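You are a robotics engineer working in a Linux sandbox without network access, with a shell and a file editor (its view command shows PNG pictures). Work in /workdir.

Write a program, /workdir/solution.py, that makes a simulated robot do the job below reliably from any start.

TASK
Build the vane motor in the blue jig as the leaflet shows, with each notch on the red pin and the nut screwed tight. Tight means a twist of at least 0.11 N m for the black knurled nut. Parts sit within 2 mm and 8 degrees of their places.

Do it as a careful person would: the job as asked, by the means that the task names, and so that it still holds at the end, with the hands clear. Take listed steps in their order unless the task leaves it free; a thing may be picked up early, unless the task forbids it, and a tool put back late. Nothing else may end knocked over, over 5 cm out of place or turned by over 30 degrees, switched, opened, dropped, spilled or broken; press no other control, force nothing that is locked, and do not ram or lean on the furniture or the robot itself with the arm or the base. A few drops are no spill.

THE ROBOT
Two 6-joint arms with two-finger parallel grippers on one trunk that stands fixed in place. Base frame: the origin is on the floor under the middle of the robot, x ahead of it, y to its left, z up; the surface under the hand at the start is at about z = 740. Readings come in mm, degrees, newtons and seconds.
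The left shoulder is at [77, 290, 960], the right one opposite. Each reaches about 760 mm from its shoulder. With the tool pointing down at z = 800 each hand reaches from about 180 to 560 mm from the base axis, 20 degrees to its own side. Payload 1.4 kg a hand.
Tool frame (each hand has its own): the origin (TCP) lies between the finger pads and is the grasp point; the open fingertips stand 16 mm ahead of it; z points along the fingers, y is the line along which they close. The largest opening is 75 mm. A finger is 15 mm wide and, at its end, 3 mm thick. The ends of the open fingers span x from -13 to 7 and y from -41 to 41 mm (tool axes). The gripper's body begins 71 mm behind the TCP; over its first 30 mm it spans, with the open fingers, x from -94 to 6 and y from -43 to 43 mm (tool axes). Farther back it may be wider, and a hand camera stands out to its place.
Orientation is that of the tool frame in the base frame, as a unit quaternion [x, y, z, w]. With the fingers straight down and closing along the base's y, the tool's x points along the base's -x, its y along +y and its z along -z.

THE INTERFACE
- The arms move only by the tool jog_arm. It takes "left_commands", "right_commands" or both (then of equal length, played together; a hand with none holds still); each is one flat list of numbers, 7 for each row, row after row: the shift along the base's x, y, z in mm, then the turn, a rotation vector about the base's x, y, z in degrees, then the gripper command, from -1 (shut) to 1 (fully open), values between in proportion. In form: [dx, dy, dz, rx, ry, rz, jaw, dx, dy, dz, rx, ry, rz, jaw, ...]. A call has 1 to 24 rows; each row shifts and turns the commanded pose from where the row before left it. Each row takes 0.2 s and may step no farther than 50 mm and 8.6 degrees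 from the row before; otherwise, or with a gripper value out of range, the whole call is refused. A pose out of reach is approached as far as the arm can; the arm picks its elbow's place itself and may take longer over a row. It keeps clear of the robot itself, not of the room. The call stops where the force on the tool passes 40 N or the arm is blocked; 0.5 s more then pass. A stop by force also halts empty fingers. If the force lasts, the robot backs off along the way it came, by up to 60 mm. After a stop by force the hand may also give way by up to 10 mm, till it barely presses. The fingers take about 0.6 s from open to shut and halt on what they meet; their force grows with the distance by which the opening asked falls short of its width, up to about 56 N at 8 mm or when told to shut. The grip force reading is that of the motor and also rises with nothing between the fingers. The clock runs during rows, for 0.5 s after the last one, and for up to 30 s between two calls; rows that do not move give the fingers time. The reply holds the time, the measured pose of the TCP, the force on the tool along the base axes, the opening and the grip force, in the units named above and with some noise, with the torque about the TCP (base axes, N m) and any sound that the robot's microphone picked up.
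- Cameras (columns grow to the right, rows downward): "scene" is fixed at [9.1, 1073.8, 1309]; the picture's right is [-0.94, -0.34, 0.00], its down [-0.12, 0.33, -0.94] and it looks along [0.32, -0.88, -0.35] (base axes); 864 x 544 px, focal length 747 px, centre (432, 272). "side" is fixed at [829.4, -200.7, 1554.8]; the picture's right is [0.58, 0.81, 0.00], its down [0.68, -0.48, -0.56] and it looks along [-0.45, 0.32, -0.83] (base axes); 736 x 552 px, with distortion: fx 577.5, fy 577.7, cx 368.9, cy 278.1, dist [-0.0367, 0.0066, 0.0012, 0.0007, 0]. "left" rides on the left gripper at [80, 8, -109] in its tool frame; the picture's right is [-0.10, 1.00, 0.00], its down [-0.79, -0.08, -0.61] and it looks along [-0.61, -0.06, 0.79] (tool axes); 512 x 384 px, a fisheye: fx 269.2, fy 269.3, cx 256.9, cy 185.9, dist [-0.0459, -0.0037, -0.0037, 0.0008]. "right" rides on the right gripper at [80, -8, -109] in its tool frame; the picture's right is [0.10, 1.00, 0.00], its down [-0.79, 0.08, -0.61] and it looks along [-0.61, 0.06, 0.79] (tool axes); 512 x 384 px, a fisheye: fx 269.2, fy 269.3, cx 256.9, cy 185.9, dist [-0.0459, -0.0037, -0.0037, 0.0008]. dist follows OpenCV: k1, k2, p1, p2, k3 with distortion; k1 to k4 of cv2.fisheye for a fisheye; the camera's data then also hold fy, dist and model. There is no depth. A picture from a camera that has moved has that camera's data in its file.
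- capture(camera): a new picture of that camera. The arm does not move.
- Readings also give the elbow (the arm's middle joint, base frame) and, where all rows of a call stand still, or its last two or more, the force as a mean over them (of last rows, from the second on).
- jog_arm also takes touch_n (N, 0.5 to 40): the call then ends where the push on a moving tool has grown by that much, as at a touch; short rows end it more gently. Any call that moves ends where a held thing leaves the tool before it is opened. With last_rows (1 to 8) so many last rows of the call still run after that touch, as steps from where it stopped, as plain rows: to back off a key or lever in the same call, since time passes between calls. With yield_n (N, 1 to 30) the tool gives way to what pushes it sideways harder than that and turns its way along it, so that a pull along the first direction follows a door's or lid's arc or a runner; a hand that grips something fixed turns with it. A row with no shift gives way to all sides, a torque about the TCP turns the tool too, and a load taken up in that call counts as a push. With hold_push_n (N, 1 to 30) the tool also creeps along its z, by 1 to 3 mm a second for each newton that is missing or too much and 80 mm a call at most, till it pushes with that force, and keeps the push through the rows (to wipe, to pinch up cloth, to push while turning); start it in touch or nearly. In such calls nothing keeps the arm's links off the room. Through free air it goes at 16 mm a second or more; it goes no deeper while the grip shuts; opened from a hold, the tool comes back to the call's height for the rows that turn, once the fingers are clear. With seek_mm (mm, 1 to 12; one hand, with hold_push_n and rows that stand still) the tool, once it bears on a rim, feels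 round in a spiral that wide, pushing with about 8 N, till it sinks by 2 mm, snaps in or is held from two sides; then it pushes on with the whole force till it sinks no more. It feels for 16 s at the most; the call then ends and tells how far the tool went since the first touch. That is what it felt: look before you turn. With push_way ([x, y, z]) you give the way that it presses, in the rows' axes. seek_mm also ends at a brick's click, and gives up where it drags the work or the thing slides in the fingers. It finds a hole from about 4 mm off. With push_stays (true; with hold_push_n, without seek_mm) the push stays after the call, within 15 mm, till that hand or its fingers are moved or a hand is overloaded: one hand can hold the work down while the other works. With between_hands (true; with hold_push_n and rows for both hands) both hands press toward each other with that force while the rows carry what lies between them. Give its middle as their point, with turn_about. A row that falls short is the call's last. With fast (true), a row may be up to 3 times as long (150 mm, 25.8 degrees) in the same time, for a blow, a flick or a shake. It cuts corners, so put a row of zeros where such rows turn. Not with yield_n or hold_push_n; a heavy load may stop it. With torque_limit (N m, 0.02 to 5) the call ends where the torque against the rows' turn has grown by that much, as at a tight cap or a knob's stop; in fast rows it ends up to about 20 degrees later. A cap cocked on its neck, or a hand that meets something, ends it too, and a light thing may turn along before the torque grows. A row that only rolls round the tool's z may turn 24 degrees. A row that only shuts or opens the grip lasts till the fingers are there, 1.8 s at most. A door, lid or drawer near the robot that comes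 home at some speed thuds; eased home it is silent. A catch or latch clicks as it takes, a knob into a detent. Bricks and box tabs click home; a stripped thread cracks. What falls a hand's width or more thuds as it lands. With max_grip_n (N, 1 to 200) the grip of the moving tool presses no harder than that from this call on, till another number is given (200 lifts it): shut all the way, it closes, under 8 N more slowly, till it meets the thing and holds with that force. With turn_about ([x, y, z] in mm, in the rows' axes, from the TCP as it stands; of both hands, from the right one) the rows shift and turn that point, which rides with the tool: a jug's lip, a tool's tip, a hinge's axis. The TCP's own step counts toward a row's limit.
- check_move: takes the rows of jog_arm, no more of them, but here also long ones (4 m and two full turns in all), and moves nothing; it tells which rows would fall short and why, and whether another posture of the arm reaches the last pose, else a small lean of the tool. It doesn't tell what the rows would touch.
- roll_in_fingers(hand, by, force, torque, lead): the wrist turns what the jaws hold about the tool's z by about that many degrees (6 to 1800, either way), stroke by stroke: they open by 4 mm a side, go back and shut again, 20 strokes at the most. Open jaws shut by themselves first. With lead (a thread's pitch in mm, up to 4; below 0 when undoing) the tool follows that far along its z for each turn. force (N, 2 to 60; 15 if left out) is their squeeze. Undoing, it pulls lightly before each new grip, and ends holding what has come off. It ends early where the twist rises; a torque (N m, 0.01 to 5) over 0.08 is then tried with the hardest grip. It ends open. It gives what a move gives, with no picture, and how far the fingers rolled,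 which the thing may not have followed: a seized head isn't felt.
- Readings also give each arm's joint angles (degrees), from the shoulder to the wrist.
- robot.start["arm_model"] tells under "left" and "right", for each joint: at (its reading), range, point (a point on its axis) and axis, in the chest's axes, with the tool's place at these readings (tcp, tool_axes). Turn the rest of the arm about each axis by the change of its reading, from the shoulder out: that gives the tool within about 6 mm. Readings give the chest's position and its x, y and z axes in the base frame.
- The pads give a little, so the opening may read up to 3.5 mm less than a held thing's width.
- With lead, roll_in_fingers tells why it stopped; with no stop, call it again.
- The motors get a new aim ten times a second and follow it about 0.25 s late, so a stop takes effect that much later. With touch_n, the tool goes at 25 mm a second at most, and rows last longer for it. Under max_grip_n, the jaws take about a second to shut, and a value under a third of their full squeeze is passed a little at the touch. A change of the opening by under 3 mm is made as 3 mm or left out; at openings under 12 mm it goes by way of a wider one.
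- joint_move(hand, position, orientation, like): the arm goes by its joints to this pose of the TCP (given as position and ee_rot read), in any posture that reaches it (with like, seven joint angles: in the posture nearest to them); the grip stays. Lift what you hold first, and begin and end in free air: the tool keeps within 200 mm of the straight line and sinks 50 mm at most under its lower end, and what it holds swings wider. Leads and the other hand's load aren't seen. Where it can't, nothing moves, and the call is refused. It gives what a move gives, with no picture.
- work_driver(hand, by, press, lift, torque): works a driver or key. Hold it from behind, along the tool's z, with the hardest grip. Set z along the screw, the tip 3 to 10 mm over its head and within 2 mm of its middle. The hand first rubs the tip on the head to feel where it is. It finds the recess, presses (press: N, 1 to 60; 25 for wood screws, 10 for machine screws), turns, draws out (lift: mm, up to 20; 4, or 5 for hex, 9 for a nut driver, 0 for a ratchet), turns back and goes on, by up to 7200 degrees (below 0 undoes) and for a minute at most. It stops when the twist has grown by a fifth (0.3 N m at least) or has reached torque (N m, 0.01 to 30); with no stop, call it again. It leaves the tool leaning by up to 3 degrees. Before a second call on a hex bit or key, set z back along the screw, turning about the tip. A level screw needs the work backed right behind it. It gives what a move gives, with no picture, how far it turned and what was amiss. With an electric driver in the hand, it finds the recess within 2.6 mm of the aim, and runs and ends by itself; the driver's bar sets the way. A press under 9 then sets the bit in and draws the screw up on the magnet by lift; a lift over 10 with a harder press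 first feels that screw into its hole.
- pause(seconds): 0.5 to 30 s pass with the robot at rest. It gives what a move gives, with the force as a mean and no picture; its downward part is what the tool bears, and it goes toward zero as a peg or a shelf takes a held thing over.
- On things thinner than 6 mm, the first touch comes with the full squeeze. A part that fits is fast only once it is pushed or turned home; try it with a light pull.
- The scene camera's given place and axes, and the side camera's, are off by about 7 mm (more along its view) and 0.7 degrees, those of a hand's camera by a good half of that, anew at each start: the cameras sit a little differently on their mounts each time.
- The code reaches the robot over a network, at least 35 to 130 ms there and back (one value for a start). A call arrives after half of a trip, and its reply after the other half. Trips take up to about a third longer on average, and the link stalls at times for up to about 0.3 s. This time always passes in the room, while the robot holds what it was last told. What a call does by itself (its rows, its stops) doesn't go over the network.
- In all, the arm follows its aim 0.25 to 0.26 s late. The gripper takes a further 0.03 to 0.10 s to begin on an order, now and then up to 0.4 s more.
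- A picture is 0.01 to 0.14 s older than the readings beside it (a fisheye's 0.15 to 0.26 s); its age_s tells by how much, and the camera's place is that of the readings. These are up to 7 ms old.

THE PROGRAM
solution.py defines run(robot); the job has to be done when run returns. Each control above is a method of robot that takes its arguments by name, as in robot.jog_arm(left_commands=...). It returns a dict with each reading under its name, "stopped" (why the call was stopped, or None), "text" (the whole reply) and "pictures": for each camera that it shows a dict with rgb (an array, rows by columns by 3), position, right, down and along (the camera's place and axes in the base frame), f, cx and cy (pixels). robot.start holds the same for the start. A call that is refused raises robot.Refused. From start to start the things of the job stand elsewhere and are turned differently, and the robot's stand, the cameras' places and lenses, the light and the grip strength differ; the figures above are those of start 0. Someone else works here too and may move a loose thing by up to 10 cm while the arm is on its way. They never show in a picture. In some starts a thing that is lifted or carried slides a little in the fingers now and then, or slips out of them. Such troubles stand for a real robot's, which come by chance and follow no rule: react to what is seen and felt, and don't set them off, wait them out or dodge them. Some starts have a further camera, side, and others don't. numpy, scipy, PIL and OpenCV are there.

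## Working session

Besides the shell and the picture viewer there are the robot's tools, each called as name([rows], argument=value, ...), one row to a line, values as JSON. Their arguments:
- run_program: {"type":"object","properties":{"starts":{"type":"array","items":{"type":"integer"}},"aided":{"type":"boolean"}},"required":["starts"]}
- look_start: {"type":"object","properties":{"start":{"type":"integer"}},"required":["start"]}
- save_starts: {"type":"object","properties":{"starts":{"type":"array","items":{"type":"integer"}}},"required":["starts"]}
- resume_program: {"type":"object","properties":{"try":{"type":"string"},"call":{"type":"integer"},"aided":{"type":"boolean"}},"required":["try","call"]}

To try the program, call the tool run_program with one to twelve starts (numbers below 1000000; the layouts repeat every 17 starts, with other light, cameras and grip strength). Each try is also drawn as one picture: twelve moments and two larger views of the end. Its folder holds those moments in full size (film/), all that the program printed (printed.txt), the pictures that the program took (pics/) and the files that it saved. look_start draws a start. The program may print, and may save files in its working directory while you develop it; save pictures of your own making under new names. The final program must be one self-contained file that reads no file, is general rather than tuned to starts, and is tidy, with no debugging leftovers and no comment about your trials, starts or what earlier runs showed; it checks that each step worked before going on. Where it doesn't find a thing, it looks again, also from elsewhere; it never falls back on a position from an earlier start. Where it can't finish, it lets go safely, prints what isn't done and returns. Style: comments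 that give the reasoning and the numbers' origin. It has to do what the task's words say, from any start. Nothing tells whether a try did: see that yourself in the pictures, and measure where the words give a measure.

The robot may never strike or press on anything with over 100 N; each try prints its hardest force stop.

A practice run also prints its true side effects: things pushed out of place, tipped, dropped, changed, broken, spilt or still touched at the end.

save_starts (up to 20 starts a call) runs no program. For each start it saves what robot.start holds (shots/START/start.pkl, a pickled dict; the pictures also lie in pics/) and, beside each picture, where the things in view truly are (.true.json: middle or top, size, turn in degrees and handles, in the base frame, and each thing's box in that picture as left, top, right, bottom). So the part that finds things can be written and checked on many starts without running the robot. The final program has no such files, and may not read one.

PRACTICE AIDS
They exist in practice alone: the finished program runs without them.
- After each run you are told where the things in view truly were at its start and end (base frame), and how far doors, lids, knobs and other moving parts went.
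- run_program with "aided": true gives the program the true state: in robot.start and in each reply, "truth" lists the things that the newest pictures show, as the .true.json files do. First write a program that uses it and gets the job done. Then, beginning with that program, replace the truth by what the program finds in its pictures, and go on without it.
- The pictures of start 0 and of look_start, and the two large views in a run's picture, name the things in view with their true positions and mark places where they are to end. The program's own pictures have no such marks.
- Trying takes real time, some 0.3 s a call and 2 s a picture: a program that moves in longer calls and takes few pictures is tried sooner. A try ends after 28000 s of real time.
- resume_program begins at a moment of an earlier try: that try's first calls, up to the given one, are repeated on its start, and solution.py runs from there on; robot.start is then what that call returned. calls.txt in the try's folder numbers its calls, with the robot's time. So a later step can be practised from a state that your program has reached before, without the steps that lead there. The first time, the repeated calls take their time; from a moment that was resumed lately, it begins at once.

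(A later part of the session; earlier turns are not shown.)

```bash
cd /workdir; sed -n 1,260p src/g_job.py
```

```text
# ---------------------------------------------------------------- taking a thing and seating it

def report(twist):  # DEBUG
    return (twist * [1, 1, 1, 57.3, 57.3, 57.3]).round(1)  # DEBUG


SIGHT = rotation([0, -np.arctan2(80, 125), 0])  # tool axes, turned so that z runs from the camera to the fingertips


class Hole:
    """Where round the believed place the way in may lie, given the spots that were tried in vain."""

    SPOTS = np.stack(np.meshgrid(*[np.arange(-3, 3.1, 0.25)] * 2), -1).reshape(-1, 2)

    def __init__(self, play):
        self.play, self.chance = play, np.exp(-0.5 * (self.SPOTS ** 2).sum(1))

    def missed(self, spot):
        self.chance *= 1 - 0.6 * np.exp(-0.5 * (((self.SPOTS - spot) / self.play) ** 2).sum(1))

    def likeliest(self):
        return self.SPOTS[self.chance.argmax()]


class Hand:
    """One arm's dealings with one thing."""

    def __init__(self, bench, way):
        self.bench, self.way, self.arm, self.thing = bench, way, way.arm, way.thing
        self.shape, self.part = way.thing.shape, PARTS[way.thing.shape]
        self.held = self.gripped = inverse(way.hold)  # the thing in the tool frame: now, and at the grip
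        self.jig = bench.calibration.jig  # as this hand's newest picture shows it
        self.seat = way.seat
        self.place = inverse(self.jig) @ way.seat.frame

    def holding(self):
        """The pads give, so the opening reads up to 3.5 mm under the width."""
        return self.arm.jaw == -1 and max(1.5, self.part.width - 4.5) < self.arm.opening < self.part.width + 2

    def hover(self):
        """Looks down on the thing from the safe height."""
        self.bench.call(self.arm)
        self.arm.set_jaw(75)
        frame = self.thing.frame
        self.arm.travel(raised(frame @ self.way.hold, max(30, SAFE - frame[2, 3] - self.part.tips)))
        if not self.bench.check_round(self.thing, self.arm.look()):
            self.thing.balked.append(heading(self.arm.tool()))
            raise Lost(f'the {self.shape.name} is not where it was')

    def feel_bench(self):
        """Finds a small thing's distance: it lies where the line of sight meets the bench that the tips touch."""
        arm = self.arm
        if arm.touch_down(raised(self.thing.frame @ self.way.hold, -self.part.tips)):
            picture = arm.look()
            level = min(carry(picture.tool, picture.fingers.corners(side))[:, 2].min() for side in (1, -1))
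            sight = self.thing.frame[:3, 3] - picture.camera[:3, 3]
            guess = pose(sight * (level - self.thing.frame[2, 3]) / sight[2]) @ self.thing.frame
            fit = best_fit(self.shape, search(self.shape, guess, picture, 4, 0.8) + [guess], picture,
                           spread([3, 3, 0.1], 0.3), blockers=self.bench.things(self.thing))
            print('   felt', fit.count, round(fit.support, 2), report(gap(self.thing.frame, fit.frame)), 'level', round(level, 1), arm.reply[arm.hand + '_ft_force'])  # DEBUG
            if fit.support > 0.5:
                self.bench.update(self.thing, fit.frame)

    def close_in(self):
        """Brings the open fingers round the thing, until they stand well for the grip.

        The fingers centre the thing between them, and the picture tells where it sits along
        them. But a thin part needs the right height, and a vane needs the right corner.
        """
        arm, part, goal = self.arm, self.part, self.thing.frame @ self.way.hold
        allowed = np.array([1.2, 2.5, 3.0] if self.shape is VANE else [2.0, 2.5, 1.2 if part.top - part.tips < 8 else 2.5])
        for attempt in range(7):
            miss = gap(goal, arm.tool())
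            along = miss[:3] @ upright(0, 0, 0, heading(arm.tool()))[:3, :3] + 1.5 * UP * (self.shape is VANE)
            print('   at', along.round(1), report(miss)[3:])  # DEBUG
            if (np.abs(along) < allowed * (1 + attempt / 5)).all():
                return
            if attempt > 0 and along[2] > 6:
                break
            if np.abs(along[:2]).max() < 4 and abs(along[2]) < allowed[2]:
                arm.peck(goal, TIPS.mean(0), 0, False)
            else:
                arm.drop_in(goal)
        self.thing.balked.append(heading(goal))
        raise Trouble(f'the fingers do not get round the {self.shape.name}')

    def take(self):
        arm, part, hold = self.arm, self.part, self.way.hold
        arm.set_jaw(part.wide)
        arm.travel(raised(self.thing.frame @ hold, part.top - part.tips + 11))
        if not self.bench.check(self.thing, arm.look(), 10):
            raise Lost(f'the {self.shape.name} is not where it was')
        if part.small and self.thing.frame[2, 3] < TABLE + 10:
            self.feel_bench()
            arm.drop_in(self.thing.frame @ hold)
        else:
            arm.line(self.thing.frame @ hold, 50)
        self.close_in()
        arm.grip(0)
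        arm.play(max_grip_n=200)
        print('   gripped', arm.opening, arm.reply[arm.hand + '_finger_force'])  # DEBUG
        picture = arm.look()
        if not self.holding():
            self.thing.balked.append(heading(picture.tool))
            raise Lost(f'the fingers shut without the {self.shape.name}')
        if self.thing.slot is not None:
            self.bench.check(self.thing, picture, 4)
        self.gripped = inverse(picture.tool) @ self.thing.frame
        self.gripped[1, 3] = 0
        self.see_held(picture, True)
        self.thing.slot, self.thing.balked, arm.load = None, [], part.weight

    def see_held(self, picture, anew=False):
        """Measures how the thing sits in the fingers. It can slide along the pads and swing between them.

        Each fit starts from the pose at the grip, so that small errors do not add up. The
        smaller the thing, the less the picture is believed along its line of sight.
        """
        if not self.holding():
            raise Lost(f'the {self.shape.name} is not in the fingers')
        doubt, axes = spread([1.2, 0.5, self.part.width / 100], [1, 1.5, 1.5]), picture.tool[:3, :3] @ SIGHT
        fit = Fit(self.shape, picture.tool @ self.gripped, [picture], doubt, axes)
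        if anew or fit.support < 0.75:
            shifts = [pose(SIGHT[:, 0] * x) for x in (-3, -1.5, 1.5, 3)]
            if not anew:
                shifts += [pose((x, 0, z)) for x in (-4, 0, 4) for z in (0, 2.5)]
                shifts += [moved(pose(TIPS.mean(0)), np.radians([0, 0, 0, 0, swing, 0])) @ pose(-TIPS.mean(0))
                           for swing in (-12, -6, 6, 12)]
            guesses = [picture.tool @ shift @ self.gripped for shift in shifts] + [picture.tool @ self.held]
            other = best_fit(self.shape, guesses, picture, doubt, axes=axes)
            if other.support > fit.support + 0.07:
                fit, anew = other, True
        held = inverse(picture.tool) @ fit.frame
        print('   held', fit.count, round(fit.support, 2), report(gap(self.gripped, held)), 'total', report(gap(inverse(self.way.hold), held)), 'anew' * anew)  # DEBUG
        LOG.notes.append(('held', len(LOG.log), self.shape.name, inverse(picture.camera) @ fit.frame, inverse(picture.camera) @ picture.tool @ self.gripped))  # DEBUG
        self.held = held if self.shape is not VANE and fit.support > 0.5 else self.gripped
        if anew:
            self.gripped = self.held

    def see_jig(self, picture, span=0):
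        """Fits the jig, so that the arm's remaining errors drop out of the place of the seat."""
        blockers = self.bench.stack(self.jig) + [Thing(self.shape, picture.tool @ self.held)] * self.holding()
        guesses = [self.jig] + (search(JIG, self.jig, picture, span, 1.5) if span else [])
        fit = best_fit(JIG, guesses, picture, spread(3, 0.7), blockers=blockers, reach=6)
        print('   jig', fit.count, round(fit.support, 2), report(gap(self.jig, fit.frame)), 'tilt', round(tilt_of(fit.frame), 2))  # DEBUG
        LOG.notes.append(('jig', len(LOG.log), 'jig', inverse(picture.camera) @ fit.frame))  # DEBUG
        if fit.support > 0.5:
            self.jig = fit.frame
        if self.shape is VANE:  # the rotor has some play in its socket
            rotor = self.bench.built[2]
            blockers = [thing for thing in blockers if thing.shape is not ROTOR]
            fit = Fit(ROTOR, self.jig @ rotor.frame, [picture], spread([0.7, 0.7, 0.3], [0.2, 0.2, 4]), blockers=blockers)
            print('   rotor', fit.count, round(fit.support, 2), report(gap(self.jig @ rotor.frame, fit.frame)))  # DEBUG
            if fit.support > 0.6:
                frame = inverse(self.jig) @ fit.frame
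                frame = upright(*np.clip(frame[:2, 3], -0.8, 0.8), rotor.frame[2, 3], yaw_of(frame))
                self.place, rotor.frame = frame @ inverse(rotor.frame) @ self.place, frame

    def see(self, span=0):
        picture = self.arm.look()
        self.see_held(picture)
        self.see_jig(picture, span)
        if tilt_of(self.way.hold @ self.held) > 10:
            raise Trouble(f'the {self.shape.name} has swung round in the fingers')

    def target(self, rise, spot=(0, 0)):
        """The tool's pose that holds the thing this far over its seat."""
        return self.jig @ self.place @ pose((*spot, rise)) @ inverse(self.held)

    def miss(self):
        """How far the thing is from its seat, as a twist in the seat's axes."""
        return gap(np.eye(4), inverse(self.jig @ self.place) @ self.arm.tool() @ self.held)

    def approach(self):
        """Looks from well over the jig, and comes down to the gate; the aim is set right before anything is near."""
        arm, seat = self.arm, self.seat
        arm.travel(self.target(seat.clear + 16), self.part.tips)
        self.see(8)
        arm.follow([arm.reaching(self.target(rise)) for rise in sorted({seat.gate + 5, seat.clear + 5})[::-1]], 60)
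        self.see()

    def press(self, ledge):
        """Follows the thing down for as long as it sinks, and returns the height at which it stops."""
        while max(0.5, self.seat.aim + 2.5) < (rise := self.miss()[2]) < ledge - 1:
            ledge = rise
            self.arm.line(self.target(max(rise - 14, self.seat.aim)), 40, False)
            print('  lower', report(self.miss()), self.arm.reply[self.arm.hand + '_ft_force'])  # DEBUG
        return rise

    def insert(self):
        """Pecks at the gate until the thing goes in, and so on at every later ledge, until it is seated."""
        arm, seat = self.arm, self.seat
        self.approach()
        ledge, hole, blocked = seat.gate, Hole(seat.play), False
        for attempt in range(24):
            miss, spot = self.miss(), hole.likeliest()
            askew = np.hypot(*(miss[:2] - spot)) > 3.5 or np.degrees(np.hypot(*miss[3:5])) > (3 if self.shape is VANE else 1.5) + attempt / 8
            print('  over', round(ledge, 1), report(miss), spot, 'askew' * int(askew), 'high' * int(miss[2] > seat.gate + 11))  # DEBUG
            if miss[2] > seat.gate + 11:  # it has come down on the end of the thread
                self.approach()
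                continue
            if askew:
                arm.drop_in(self.target(ledge + 4, spot))
            else:
                lift = blocked or miss[2] < ledge + 1.5
                arm.peck(self.target(ledge, spot), self.held[:3, 3], min(8, ledge - seat.aim), lift)
                print('  peck', report(self.miss()), arm.reply[arm.hand + '_ft_force'])  # DEBUG
                if (rise := self.press(ledge)) < ledge - 2.5:
                    ledge, hole = rise, Hole(seat.play)
            blocked = not askew
            self.see()
            # The fingers may be what stops it: a thing that stays a little high, but right
            # over its seat, is let go in the end, and the look afterward decides.
            miss = self.miss()
            if miss[2] < seat.loose + 1.5 * (attempt > 5 and np.hypot(*miss[:2]) < 0.8):
                return
            if blocked:
                hole.missed(miss[:2])
        raise Trouble(f'the {self.shape.name} does not go in')

    def set_down(self, seat):
        """Stands the thing on the bench, going down until it no longer follows."""
        self.place = inverse(self.jig) @ seat.frame
        self.arm.travel(self.target(12), self.part.tips)
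        self.arm.touch_down(self.target(0))
        self.let_go()

    def put_aside(self):
        """Stands the thing at the free place that this grip reaches best."""
        grips, obstacles = self.way.grips, self.bench.obstacles(self.thing)
        tables = [(grips.taking(stop, obstacles)[self.way.grip[0]], stop) for stop in self.bench.stops(self.thing)]
        costs, stop = min(tables, key=lambda pair: pair[0].min())
        self.set_down(Seat(stop @ upright(0, 0, 0, (costs.argmin() - self.way.grip[1]) * grips.step)))

    def let_go(self):
        """Opens the fingers a little and draws them straight up, clear of the thing."""
        arm = self.arm
        self.thing.frame = arm.tool() @ self.held
        self.bench.update(self.thing, self.thing.frame)
        arm.load = 0
        arm.grip(self.part.ajar)
        arm.line(raised(arm.tool(), max(25, self.shape.high[2] - self.part.tips + 10)), 60)
        arm.grip(75)
        arm.play()

    def lies_home(self, picture):
        """Whether a picture shows the part in its seat. If it shows it higher up, that place is kept."""
        home, blockers = self.jig @ self.place, [Thing(JIG, self.jig), *self.bench.stack(self.jig)]
        if self.shape is VANE:  # its edges are lost in the slot's, but its red top is plain
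            top = carry(home, [[x, y, 23.6] for x in range(-4, 5, 2) for y in (-1, 0, 1)])
            red = picture.red(top) & picture.in_view(top, blockers)
            print('  placed', red.sum(), round(red.mean(), 2), report(np.zeros(6)), [(t['centre'], t['yaw'], t['tilt']) for t in LOG.log[-1][2].get('truth', []) if 'vane' in t['name'] and t['centre'][2] > 770])  # DEBUG
            LOG.notes.append(('placed', len(LOG.log), 'vane'))  # DEBUG
            return red.sum() >= 4
        fit = best_fit(self.shape, [raised(home, rise) for rise in (0, 2, 4, 7)], picture,
                       spread([0.7, 0.7, 1.5], [2, 2, 4]), blockers=blockers)
        print('  placed', fit.count, round(fit.support, 2), report(gap(home, fit.frame)), [(t['centre'], t['yaw'], t['tilt']) for t in LOG.log[-1][2].get('truth', []) if t['name'].split()[-1] in self.shape.name and t['centre'][2] > 760])  # DEBUG
        LOG.notes.append(('placed', len(LOG.log), self.shape.name, inverse(picture.camera) @ fit.frame))  # DEBUG
        if fit.support < 0.5:
            return False
```

```bash
cd /workdir; sed -n 260,510p src/g_job.py; cat build.py; cat dev/ed.py; cat dev/mk.sh
```

```text
            return False
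        self.bench.update(self.thing, fit.frame)
        if self.shape is ROTOR:  # its square has some play in the socket
            self.place = self.place @ upright(0, 0, 0, yaw_of(inverse(home) @ fit.frame))
        return gap(home, fit.frame)[2] < 2

    def verify(self):
        """Looks whether the part lies home, if need be from more sides; if so it counts as built in."""
        for view in [None, *self.bench.views_of(self.arm, self.jig @ self.place, 3)]:
            if view is not None:
                self.arm.travel(view)
            picture = self.arm.look()
            self.see_jig(picture, 0 if view is None else 8)
            if self.lies_home(picture):
                self.bench.loose.remove(self.thing)
                self.bench.built.append(Thing(self.shape, upright(*self.place[:3, 3], yaw_of(self.place))))
                return
        raise Trouble(f'the {self.shape.name} does not lie home')


class Spanner(Hand):
    """Screws the nut down in strokes, as far round as an arm can go without letting go."""

    TRAVEL, PITCH = 8, 1.25  # from where the nut catches down to the bearing, and of the thread
    OPENING = 50
    # The robot's stop goes by the torque beyond its own friction, so 0.16 N m pass the 0.11 asked.
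    # At this squeeze the pads slip near 0.27 N m, which keeps a late stop from harming the thread.
    TORQUE, SQUEEZE = 0.16, 40

    def __init__(self, bench):
        grips, frame = Grips(bench.arms, NUT), raised(bench.calibration.jig @ bench.built.pop().frame, -self.TRAVEL)
        grip, sweep = grips.longest_turn(frame, (0, self.TRAVEL), self.OPENING, bench.obstacles())
        super().__init__(bench, Way(0, Thing(NUT, frame), grips, grip, Seat(frame)))
        self.sweep, self.rise = min(sweep - YAW_STEP, 200), self.TRAVEL
        self.idle = [0.1]  # torque readings of strokes that ran free: the wrist's own friction
        print('== spanner call', LOG.base + len(LOG.log), self.arm.hand, grips.kinds[grip[0]][1:], 'cost 0 sweep', self.sweep)  # DEBUG
        if self.sweep < 40:
            raise Trouble('no arm can turn the nut')

    def arc(self, end, rise):
        """Joint waypoints round the shaft, to this many degrees clockwise from the start of a stroke."""
        start = wrapped(-yaw_of(inverse(self.jig @ self.place) @ self.arm.tool() @ self.held) - 100) + 100
        return [self.arm.reaching(self.jig @ self.place @ upright(0, 0, rise, -angle) @ self.way.hold)
                for angle in np.linspace(start, end, int(abs(end - start) / 10) + 2)[1:]]

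    def measure(self):
        """Finds how high the nut still stands, and brings the open fingers round it."""
        picture = self.arm.look()
        self.see_jig(picture, 6)
        seat = self.jig @ self.place
        fit = best_fit(NUT, [raised(seat, self.rise + change) for change in (0, -2, 2)], picture, spread([0.4, 0.4, 3], 0.3))
        if fit.support > 0.45:
            self.rise = np.clip(gap(seat, fit.frame)[2], 0, self.TRAVEL)
        print('  nut', fit.count, round(fit.support, 2), round(gap(seat, fit.frame)[2], 1), 'hand', report(self.miss()), [(t['centre'][2], t['yaw']) for t in LOG.log[-1][2].get('truth', []) if 'nut' in t['name']])  # DEBUG
        for _ in range(3):
            if np.abs(self.miss()[:3] - UP * self.rise).max() > 2.5:
                self.arm.drop_in(self.target(self.rise))

    def stroke(self, degrees, speed):
        """Grips, turns, lets go and turns back; tells whether the nut resisted."""
        arm = self.arm
        arm.grip(0)
        arm.play(max_grip_n=self.SQUEEZE)
        if not self.holding():
            raise Trouble('the fingers shut without the nut')
        self.rise = max(0, self.rise - degrees / 360 * self.PITCH)
        stop = arm.follow(self.arc(degrees, self.rise - 1), speed, False, torque_limit=self.TORQUE)
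        # The robot may miss a twist that rises within a row; then the reading at the end shows it.
        twist = arm.reply[arm.hand + '_ft_torque'][2]
        resisted = 'torque' in stop or 'left the tool' in stop or twist > np.median(self.idle) + self.TORQUE
        self.idle += [twist] * (not stop and not resisted)
        resisted &= self.holding()  # fingers that have slid off the top tell nothing
        print('   stroke', degrees, report(self.miss()), arm.reply[arm.hand + '_ft_force'], twist, arm.opening, arm.reply[arm.hand + '_finger_force'], stop[:90] or None)  # DEBUG
        arm.grip(self.OPENING)
        arm.play()
        arm.follow(self.arc(0, self.rise))
        return resisted

    def tighten(self):
        """The nut is tight when it is seen down on the bearing and resists two strokes in a row.

        Pads that slip fast over the knurl may show little torque, so near the end every
        other stroke is a short, slow one.
        """
        self.bench.call(self.arm)
        self.arm.set_jaw(self.OPENING)
        self.arm.travel(self.target(self.rise + 10))
        self.see_jig(self.arm.look(), 8)
        self.arm.line(self.target(self.rise), 50)
        resisted, short = 0, False
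        for _ in range(int(self.TRAVEL / self.PITCH * 360 / self.sweep) + 24):
            self.measure()
            if resisted > 1 and self.rise < 2:
                return
            if resisted > 3:
                raise Trouble(f'the nut jams {self.rise:.0f} mm over the bearing')
            short = resisted > 0 or (self.rise < 1.2 and not short)
            resisted = resisted + 1 if self.stroke(*((30, 20) if short else (self.sweep, 160))) else 0
        raise Trouble('the nut does not get tight')


# ---------------------------------------------------------------- the job

def stacked(height, clear, gate, loose=1.5):
    """A seat on the jig's axis, from heights over the bench."""
    return Seat(upright(0, 0, height), clear - height, gate - height, loose)


# The leaflet's order. The posts end at 67, the rotor's body at 57.5, its shaft at 70.5, its thread
# at 84. The fingers cannot follow the upper bearing into its pocket, nor a vane into its slot:
# those are let go once they are guided, and slide the rest of the way.
STEPS = [(BEARING, stacked(21, 67, 24, 1.6)), (LOWER_PLATE, stacked(24, 67, 67)), (ROTOR, stacked(8, 34, 34)),
         (CYLINDER, stacked(34, 84, 67)), *[(VANE, Seat(None, 23.3, 23.3, 19.5, 17, (1.0, 0.5)))] * 4,
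         (UPPER_PLATE, stacked(58, 84, 70.5)), (BEARING, stacked(63, 84, 70.5, 5)), (NUT, stacked(79, 84, 84, 2.5))]


class Job:
    def __init__(self, robot):
        self.arms = [Arm(robot, hand) for hand in ('left', 'right')]
        self.bench = Bench(self.arms)
        self.hand, self.spanner, self.failures = None, None, 0

    def seats(self, shape, seat):
        """The places that are still open for this shape."""
        jig = self.bench.calibration.jig
        if shape is not VANE:
            return [seat.at(jig @ seat.frame)]
        slots = [self.bench.built[2].frame @ upright(0, 0, 26.2, yaw) @ pose((14.7, 0, 0)) for yaw in range(0, 360, 90)]
        return [seat.at(jig @ slot) for slot in slots if all(apart(slot, part.frame) > 7 for part in self.bench.built)]

    def plan(self, shape, seat):
        """The next move: straight into the jig, or if that is too awkward, to a stop on the bench."""
        bench, grips, seats = self.bench, Grips(self.arms, shape), self.seats(shape, seat)
        things = [thing for thing in bench.loose if thing.shape is shape]
        things = [thing for thing in things if apart(thing.frame, bench.calibration.jig) < 45] or things
        taking = [grips.taking(thing.frame, bench.obstacles(thing), thing.balked) for thing in things]
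        putting = [grips.putting(seat, bench.obstacles(things[0])) for seat in seats]
        ways = [[grips.best_way(thing, seat, take, put, grips.turns()) for seat, put in zip(seats, putting)]
                for thing, take in zip(things, taking)]
        # The vanes are paired with the slots so that none is left with a slot that it cannot reach.
        count = min(len(things), len(seats))
        pairings = [list(zip(some, others)) for some in itertools.combinations(range(len(things)), count)
                    for others in itertools.permutations(range(len(seats)), count)]
        pairs = min(pairings, key=lambda pairs: sum(min(ways[t][s].cost, 20) for t, s in pairs))
        t, s = min(pairs, key=lambda pair: ways[pair[0]][pair[1]].cost)
        best, thing = ways[t][s], things[t]
        # A stop is a second move, which counts as much as a cost of 3.
        if best.cost > taking[t].min() + putting[s].min() + 3:
            for stop in bench.stops(thing):
                stopping = grips.taking(stop, bench.obstacles(thing))
                way = grips.by_way_of(thing, Seat(stop), taking[t], stopping, putting[s])
                way.cost += 3
                best = min(best, way, key=lambda way: way.cost)
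        if best.cost == np.inf and self.arms[0].bend > 15:
            for arm in self.arms:  # better a shaky arm than none
                arm.bend -= 7
            return self.plan(shape, seat)
        if best.cost == np.inf:
            raise Trouble(f'no arm can bring the {shape.name} to the jig')
        best.taking = taking[t][best.grip]
        return best

    def move(self, shape, seat):
        """Makes one move; the plan is made anew if the close look shows things otherwise."""
        for _ in range(3):
            way = self.plan(shape, seat)
            print('==', shape.name, 'call', LOG.base + len(LOG.log), way.arm.hand, way.grips.kinds[way.grip[0]][1:], 'cost', round(way.cost, 1), 'at', way.thing.frame[:2, 3].round(), 'to', way.seat.frame[:3, 3].round(), 'yaws', [round(heading(f @ way.hold)) for f in (way.thing.frame, way.seat.frame)])  # DEBUG
            self.hand = hand = Hand(self.bench, way)
            hand.hover()
            costs = way.grips.taking(way.thing.frame, self.bench.obstacles(way.thing), way.thing.balked)
            if costs[way.grip] < way.taking + 0.8:
                break
        hand.take()
        if way.seat.gate == 0:
            return hand.set_down(way.seat)
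        checkpoint(self)  # DEBUG
        hand.insert()
        hand.let_go()
        hand.verify()

    def tighten(self):
        self.hand = self.spanner
        self.hand.tighten()

    def free_hand(self):
        """Takes the working hand up, and stands what it still holds on the bench."""
        hand = self.hand
        if hand is self.spanner or not hand.holding():
            hand.arm.load = 0
            if hand.arm.jaw == -1:
                hand.arm.grip(hand.part.ajar)
            hand.arm.line(raised(hand.arm.tool(), 30), 60, False)
        else:
            hand.put_aside()

    def attempt(self, step, *arguments):
        """Tries one step and tells whether it worked. If not, things are put right for another try."""
        checkpoint(self)  # DEBUG
        self.hand = None
        try:
            step(*arguments)
            return True
        except Trouble as trouble:
            self.failures += 1
            if self.hand is None or self.failures > 8:
                raise
            print('!!', trouble)
            self.free_hand()
            if isinstance(trouble, Lost) and self.hand is not self.spanner:
                self.bench.seek(self.hand.thing)
            return False

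    def build(self):
        self.bench.survey()
        while len(self.bench.built) < len(STEPS):
            if self.spanner: break  # DEBUG
            self.attempt(self.move, *STEPS[len(self.bench.built)])
        if self.spanner: self.bench.built.append(Thing(NUT, raised(self.spanner.place, 8)))  # DEBUG
        self.spanner = Spanner(self.bench)
        while not self.attempt(self.tighten):
            pass
        self.hand = None

    def left_to_do(self):
        parts = [] if self.spanner else [shape.name for shape, _ in STEPS[len(self.bench.built):]]
        return ', '.join([f'fit the {name}' for name in parts] + ['tighten the nut'])

    def withdraw(self):
        """Stands down whatever is still held, and takes both hands away from the work."""
        if self.hand is not None:
            self.free_hand()
        for arm in self.arms:
            self.bench.park(arm)


def run(robot):
    job = Job(robot) if not RESUME else resumed(robot)
    try:
        job.build()
    except Trouble as trouble:
        print(f'Not done: {job.left_to_do()}. Stopped because {trouble}.')
    try:
        job.withdraw()
    except Trouble as trouble:
        print(f'Not done: take the hands away. Stopped because {trouble}.')
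"""build.py [final | RUN CALL] [extra=file]: joins src/*.py into solution.py"""
import sys,glob,base64,zlib,re
args=[a for a in sys.argv[1:] if '=' not in a]; extra=[a.split('=')[1] for a in sys.argv[1:] if a.startswith('extra=')]
s=''.join(open(f).read() for f in sorted(glob.glob('src/*.py')))
if args==['final']:
    s=''.join(l for l in s.splitlines(True) if not l.rstrip().endswith('# DEBUG')).replace(' if not RESUME else resumed(robot)','')
    s=re.sub(r'\n{4,}','\n\n\n',s)
else:
    s=s.replace('print(','_say(').replace("_say(f'Not done","_tell(f'Not done")
    s+='\nRESUME=%r\n'%((int(args[1]),base64.b64encode(zlib.compress(open(f'runs/{args[0]}/ck_{args[1]}.pkl','rb').read()))) if args else None,)
    s+="_F=[]\ndef _say(*a,**k):\n    if not _F: _F.append(open('trace.txt','w'))\n    print(*a,file=_F[0],flush=True,**k)\ndef _tell(*a): _say(*a); print(*a)\n"
    s+=''.join(open(f).read().replace('print(','_say(') for f in extra)+open('dev/wrap.py').read()
open('solution.py','w').write(s); compile(s,'solution.py','exec')
def sub(path, old, new):
    path='/workdir/src/'+[f for f in __import__('os').listdir('/workdir/src') if f.startswith(path)][0]
    s=open(path).read()
    assert s.count(old)==1, (path, old[:70], s.count(old))
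    open(path,'w').write(s.replace(old,new))
def between(path, first, last, new):
    """replaces from `first` up to (not including) `last`"""
    path='/workdir/src/'+[f for f in __import__('os').listdir('/workdir/src') if f.startswith(path)][0]
    s=open(path).read(); assert s.count(first)==1,(first,s.count(first)); a=s.index(first); b=s.index(last,a+1) if last else len(s)
    open(path,'w').write(s[:a]+new+s[b:])
#!/bin/bash
# mk.sh "args1" "args2" ...
export OMP_NUM_THREADS=1 OPENBLAS_NUM_THREADS=1
i=0; for a in "$@"; do i=$((i+1)); echo "timeout 560 python3 -u /workdir/dev/mock.py $a > /tmp/m$i.txt 2>&1"; done | xargs -P2 -I{} bash -c "{}"
i=0; for a in "$@"; do i=$((i+1)); echo "#### $a"; grep -A40 Traceback /tmp/m$i.txt | grep -v MOCK | tail -7; grep -E '^==|MOCK|Not done|^!!' /tmp/m$i.txt | cut -c1-${W:-60} | sed 's/ call 1//; s/ at \[.*//' ; done
```

```bash
cd /workdir; cat dev/t32.py; echo ------; cat dev/t34.py; echo ------; cat dev/t35.py; echo -----; cat dev/t33.py; echo ----; cat dev/off.py; echo ----; cat dev/wrap.py; ls /tmp/lying*
```

```text
exec(open('/workdir/dev/off.py').read())
cases=pickle.load(open('/workdir/dev/notch.pkl','rb'))
def pic(c):
    p=Picture.__new__(Picture); p.rgb=c['rgb'].astype(np.float32); p.free=c['free'].astype(np.float32); p.camera=c['camera']; p.lens=c['lens']; return p
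SH={s.name:s for s in NOTCHED}
def notch(shape,frame,picture,sat=0.25,ref=(22,23),rad=(25.7,26.6,27.5),flank=12):
    angles=np.radians(np.arange(0,360,.5))
    points=[carry(frame,np.c_[r*np.cos(angles),r*np.sin(angles),0*angles+shape.high[2]]) for r in ref+rad]
    col=np.log(np.array([picture.colours(q) for q in points])+10); seen=np.all([picture.shows(q) for q in points],0)
    d=np.linalg.norm(col[len(ref):]-col[:len(ref)].mean(0),axis=2).mean(0)
    d=d/(d+sat)
    sm=lambda v,n:sum(np.roll(v,k) for k in range(-n,n+1))/(2*n+1)
    inside=sm(d,12); out=sm(d,flank//2); s=inside-(np.roll(out,13+flank//2)+np.roll(out,-13-flank//2))/2
    s=sm(s,2)*(sm(seen*1.,20)>.99)
    return s.argmax()/2,s.max()
def ev(**k):
    R={}
    for c in cases:
        a,q=notch(SH[c['shape']],c['frame'],c['p'],**k); R.setdefault((c['shape'][0] if c['shape'][0]=='c' else 'p',min(c['n'],2)),[]).append((wrapped(yaw_of(c['frame'])+a-c['truth']),q,wrapped(c['old']-c['truth']),wrapped(c['before']-c['truth'])))
    return {k:np.array(v) for k,v in sorted(R.items())}
for c in cases: c['p']=pic(c)
if __name__=='__main__':
    P=lambda e:'med %.1f p50 %.1f p90 %.1f >3: %d >12: %d'%(np.median(e),*np.percentile(abs(e),[50,90]),(abs(e)>3).sum(),(abs(e)>12).sum())
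    R=ev()
    for k,v in R.items(): print(k,len(v),'OLD',P(v[:,2]),'| BEFORE',P(v[:,3]))
    for kw in ({},dict(sat=.1),dict(sat=.6),dict(sat=2),dict(flank=6),dict(flank=20)):
        print(kw)
        for k,v in ev(**kw).items(): print('  ',k,P(v[:,0]),'q',np.percentile(v[:,1],[5,50]),'bad q',v[abs(v[:,0])>12,1])
------
exec(open('/workdir/dev/off.py').read())
class R: pass
D={run:pickle.load(open(f'/tmp/lying_{run}.pkl','rb')) for run in ('030_start182','026_start137','029_start174')}
for run,(job,pics,x,t) in D.items():
    print(run,x,t['yaw']); 
    for c,p in pics.items():
        d=np.linalg.norm(p.camera[:3,3]-x)
        if d>340 or not p.shows(x[None])[0]: continue
        t0=time.time(); G=search(FALLEN,upright(x[0]+3,x[1]-4,TABLE),p,10,d/130,range(0,360,10))
        fits=[Fit(FALLEN,g,[p],ON_BENCH) for g in G[:3]]; f=max(fits,key=lambda f:f.support); g=Fit(FALLEN,f.frame@upright(0,0,0,180),[p],ON_BENCH)
        ends=lambda f:(f.support_of(6)+f.support_of(8))/2
        print(c,round(d),[round(yaw_of(g)) for g in G[:4]],'fit',f.count,'%.2f ends %.2f'%(f.support,ends(f)),round(yaw_of(f.frame)),(f.frame[:3,3]-x+[0,0,20]).round(),'| flipped %.2f ends %.2f'%(g.support,ends(g)),'t %.1f'%(time.time()-t0))
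------
class R: pass
exec(open('/workdir/dev/off.py').read())
D={run:pickle.load(open(f'/tmp/lying_{run}.pkl','rb')) for run in ('030_start182','026_start137','029_start174')}
def bar(m,layer,w=4,L=64,a=11,b=17): return np.max([m.mean(layer,0,w,L,yaw)-m.mean(layer,a,b,L,yaw) for yaw in range(0,180,15)],axis=0)
surround=lambda m:ramp(m.mean(m.bare,32,48),.15,.4)
grey=lambda m:ramp(np.abs(m.mean(m.warm,0,15)),.6,.3)
E_=lambda m:np.linalg.norm(m.edges,axis=2)
opts={'bar light':lambda m:bar(m,np.clip(m.light,-.3,.8))*grey(m)*surround(m)*1.5,
 'bar edges':lambda m:bar(m,E_(m),7,64,13,19)*grey(m)*surround(m)*2,
 'edges':lambda m:m.mean(E_(m),0,22)*grey(m)*surround(m)*1.5,
 'bar abs':lambda m:bar(m,ramp(np.abs(m.light),.1,.4))*grey(m)*surround(m)}
for run,(job,pics,x,t) in D.items():
    b=job.bench; P=list(pics.values())
    if b.loose and len(b.loose)>7: others=[o for o in b.things() if o.shape.name!='rotor' and o.slot is None]
    else: others=[Thing(JIG,b.calibration.jig)]+b.loose
    print(run,x,len(others))
    near=[p for p in P if np.linalg.norm(p.camera[:3,3]-x)<300 and p.shows(x[None])[0]][-3:]
    for n,f in opts.items():
        LOOKS[FALLEN]=(22,f)
        for S in (near,P[::2]):
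            t0=time.time(); print('  ',n,len(S),[('%.2f'%s,round(np.linalg.norm(pl[:2,3]-x[:2]))) for s,pl in candidates(FALLEN,S,4,others)],'%.1f'%(time.time()-t0))
-----
exec(open('/workdir/dev/off.py').read())
ims=[]; cases=[]
for run,c0 in (('030_start182',76),('026_start137',85),('029_start174',14)):
    st,log,notes=pickle.load(open(f'/workdir/runs/{run}/log.pkl','rb'))
    try: job=ck(run,len(log))
    except Exception as e:
        class R: start=st
        job=Job.__new__(Job); job.arms=[Arm(R,h) for h in('left','right')]; job.bench=Bench(job.arms); cal=job.bench.calibration
        log,notes,pics=pictures_of(run,job)
        for p in pics.values(): cal.see_fingers(p) if p.arm.opening>70 and len(cal.sightings)<40 else 0
        for p in pics.values():
            if cal.jig is None: cal.jig=cal.find_jig(p)
        for p in pics.values(): cal.see_jig(p)
        job.bench.take_stock=None
    log,notes,pics=pictures_of(run,job,c0)
    off=job.bench.calibration.jig[:3,3]-np.r_[np.round(job.bench.calibration.jig[:2,3]/50)*50,740]; print(run,off,len(pics))
    L=[]
    for c,p in pics.items():
        t=[t for t in p.truth or [] if 'rotor' in t['name'] and t['tilt']>60]
        if not t: continue
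        x=np.array(t[0]['centre'])+off
        if p.shows(x[None])[0]: L.append((np.linalg.norm(p.camera[:3,3]-x),c,x,t[0]))
    L.sort(key=lambda l:l[0]); print([(round(l[0]),l[1]) for l in L],L[0][3])
    for d,c,x,t in L[:4]:
        h=int(14000/d); im=cv2.resize(draw(pics[c],[],x,h,4),(300,300),interpolation=cv2.INTER_AREA); cv2.putText(im,'%d d%d'%(c,d),(5,20),0,.6,(255,255,0),2); ims.append(im)
    pickle.dump((job,pics,L[0][2],L[0][3]),open(f'/tmp/lying_{run}.pkl','wb'))
save(ims,4)
----
import pickle,time,sys,glob,re
for f in sorted(glob.glob('/workdir/src/*.py')): exec(compile(open(f).read(),f,'exec'))
np.set_printoptions(precision=2,suppress=True,linewidth=200)
def load(run):
    st,log,notes=pickle.load(open(f'/workdir/runs/{run}/log.pkl','rb'))
    class R: start=st
    arms=[Arm(R,h) for h in('left','right')]; pics=[]
    for i,(name,k,r) in enumerate(log):
        if name=='capture':
            A=arms[k['camera']=='right']; p=Picture(A,r['pictures'][A.hand]); p.call=i+1; pics.append(p)
        elif 'left_position' in r:
            for A in arms: A.note(r)
    return st,log,notes,arms,pics
def draw(p,items,centre=None,half=90,scale=4,gamma=.7):
    if centre is None: x0,y0,x1,y1=0,0,512,280
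    else:
        u=p.project(np.array(centre,float)[None])[0]; x0=int(np.clip(u[0]-half,0,512-2*half)); y0=int(np.clip(u[1]-half,0,384-2*half)); x1,y1=x0+2*half,y0+2*half
    im=cv2.resize(((p.rgb[y0:y1,x0:x1]/255)**gamma*255).astype(np.uint8),None,fx=scale,fy=scale,interpolation=cv2.INTER_CUBIC)
    for k,(sh,fr,*bl) in enumerate(items):
        P=usable_edges(sh,fr,p,bl[0] if bl else ())[0]
        for u in p.project(carry(fr,P))[::2]: cv2.circle(im,tuple(int(v) for v in np.round((u-[x0,y0]+.5)*scale-.5)),1,[(255,0,255),(0,255,0),(255,255,0)][k%3],-1)
    return im
def save(ims,cols,name='/workdir/pics/f.png'):
    ims=list(ims)
    while len(ims)%cols: ims.append(ims[0]*0)
    cv2.imwrite(name,np.vstack([np.hstack(ims[i:i+cols]) for i in range(0,len(ims),cols)])[...,::-1])
import io
def ck(run,n):
    n=max(c for c in (int(re.findall(r'ck_(\d+)',f)[0]) for f in glob.glob(f'/workdir/runs/{run}/ck_*')) if c<=n)
    class U(pickle.Unpickler):
        def persistent_load(s,k): return globals().get(k)
    return U(open(f'/workdir/runs/{run}/ck_{n}.pkl','rb')).load()[0]
def pictures_of(run,job,first=0,last=10**6):
    st,log,notes=pickle.load(open(f'/workdir/runs/{run}/log.pkl','rb')); pics={}
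    for i,(name,k,r) in enumerate(log):
        if name=='capture':
            if first<=i+1<=last: A=job.arms[k['camera']=='right']; pics[i+1]=Picture(A,r['pictures'][A.hand]); pics[i+1].truth=r.get('truth')
        elif 'left_position' in r and i<last:
            for A in job.arms: A.note(r)
    return log,notes,pics
def scatter(x,y,title,xr,yr,c=None,size=(400,330)):
    im=np.full((size[1],size[0],3),255,np.uint8); P=lambda a,b:(int((a-xr[0])/(xr[1]-xr[0])*size[0]),int((yr[1]-b)/(yr[1]-yr[0])*size[1]))
    for v in np.arange(np.ceil(xr[0]),xr[1]): cv2.line(im,P(v,yr[0]),P(v,yr[1]),(220,)*3 if v else (120,)*3)
    for v in np.arange(np.ceil(yr[0]*2)/2,yr[1],.5): cv2.line(im,P(xr[0],v),P(xr[1],v),(220,)*3 if v else (120,)*3)
    for i,(a,b) in enumerate(zip(x,y)):
        t=0.5 if c is None else float(np.clip(c[i],0,1)); cv2.circle(im,P(a,b),2,(int(255*t),int(160*(1-abs(2*t-1))),int(255*(1-t))),-1)
    cv2.putText(im,title,(4,14),0,.5,(0,0,0),1); cv2.rectangle(im,(0,0),(size[0]-1,size[1]-1),(0,0,0)); return im
SURVEYS={s:glob.glob(f'/workdir/runs/01[56]_start{102+s}')[0].split('/')[-1] for s in range(17)}
def things_of(truths):
    T={}
    for tr in truths:
        for t in (tr or []): T[(t['name'],round(t['centre'][0]/6),round(t['centre'][1]/6))]=t
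    out=[]
    for (n,*_),t in T.items():
        c=t['centre']
        sh={'ball bearing':BEARING,'black knurled nut':NUT,'bronze end plate':LOWER_PLATE if t.get('tilt',0)>90 else UPPER_PLATE,'dark motor cylinder':CYLINDER,'slotted rotor':ROTOR,'fibre vane':VANE,'nylon parts holder':HOLDER}.get(n)
        if sh and not any(o.shape is sh and np.hypot(*(o.frame[:2,3]-c[:2]))<5 for o in out): out.append(Thing(sh,upright(c[0],c[1],744 if sh is VANE else 740,t['yaw']+(-90 if sh is HOLDER else 180))))
    return out
def surveyed(s):
    run=SURVEYS[s]; st,log,notes=pickle.load(open(f'/workdir/runs/{run}/log.pkl','rb')); job=ck(run,len(log)); b=job.bench
    b.holder=b.loose[0]; P=np.concatenate([carry(t.frame,t.shape.points) for t in b.things()]); b.corners=np.array([P.min(0),P.max(0)])
    for t in b.loose:
        if not hasattr(t,'slot'): t.slot=None
        t.balked=[]
    for a in job.arms: a.bend=29
    b.edge=b.calibration.jig[1,3]+178; job.spanner=None; job.failures=0
    return job
class _L:
    log=[]; notes=[]; base=0
LOG=_L
def drawfit(p,shape,frame,box=(0,0,512,280),scale=3,blockers=(),gamma=.8):
    x0,y0,x1,y1=box
    im=cv2.resize(((p.rgb[y0:y1,x0:x1]/255)**gamma*255).astype(np.uint8),None,fx=scale,fy=scale,interpolation=cv2.INTER_CUBIC)
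    P,T,S=usable_edges(shape,frame,p,blockers); px,n,_=p.across(carry(frame,P),T@frame[:3,:3].T); off,st=p.nearest_edges(px,n,3)
    c=lambda u:tuple(int(v) for v in np.round((u-[x0,y0]+.5)*scale-.5))
    for u,nn,o,s in zip(px,n,off,st):
        if s>0: cv2.line(im,c(u),c(u+nn*o*3),(0,0,255),1)
        cv2.circle(im,c(u),1,(0,200,0) if s>0 and abs(o)<.8 else (255,0,255),-1)
    return im
----


# ======== practice wrapper ========
import pickle as _pk, traceback as _tb, time as _time, io as _io
np.set_printoptions(suppress=True,linewidth=200)
class _Log:
    def __init__(s,robot): s.r=robot; s.start=robot.start; s.Refused=robot.Refused; s.log=[]; s.notes=[]; s.base=0; s.start0=robot.start
    def __getattr__(s,name):
        f=getattr(s.r,name)
        def g(**k):
            r=f(**k); s.log.append((name,k,r)); return r
        return g
def _named(): return {k:v for k,v in globals().items() if isinstance(v,Shape) or (isinstance(v,type) and v.__module__==Shape.__module__)}
class _P(_pk.Pickler):
    def persistent_id(s,o):
        if o is LOG: return 'LOG'
        if isinstance(o,(Shape,type)): return next((k for k,v in _named().items() if v is o),None)
    def reducer_override(s,o):
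        import copyreg
        if type(o) in _named().values() and not isinstance(o,Shape): return (copyreg._reconstructor,(type(o),object,None),o.__dict__)
        return NotImplemented
class _U(_pk.Unpickler):
    def persistent_load(s,k): return globals()[k]
def checkpoint(job):
    with open('ck_%d.pkl'%(LOG.base+len(LOG.log)),'wb') as f: _P(f).dump((job,LOG.start0))
def resumed(robot):
    import base64,zlib
    job,LOG.start0=_U(_io.BytesIO(zlib.decompress(base64.b64decode(RESUME[1])))).load(); LOG.base=RESUME[0]
    return job
_run=run
def run(robot):
    global LOG
    LOG=_Log(robot); t=_time.process_time()
    LOG.start0={k:({c:{a:b for a,b in p.items() if a!='rgb'} for c,p in v.items()} if k=='pictures' else v) for k,v in robot.start.items()}
    try: _run(LOG)
    except BaseException: _tb.print_exc()
    print('calls',len(LOG.log),'cpu %.0f'%(_time.process_time()-t))
    _pk.dump((LOG.start0,LOG.log,LOG.notes),open('log.pkl','wb'))
/tmp/lying_026_start137.pkl
/tmp/lying_029_start174.pkl
/tmp/lying_030_start182.pkl
```

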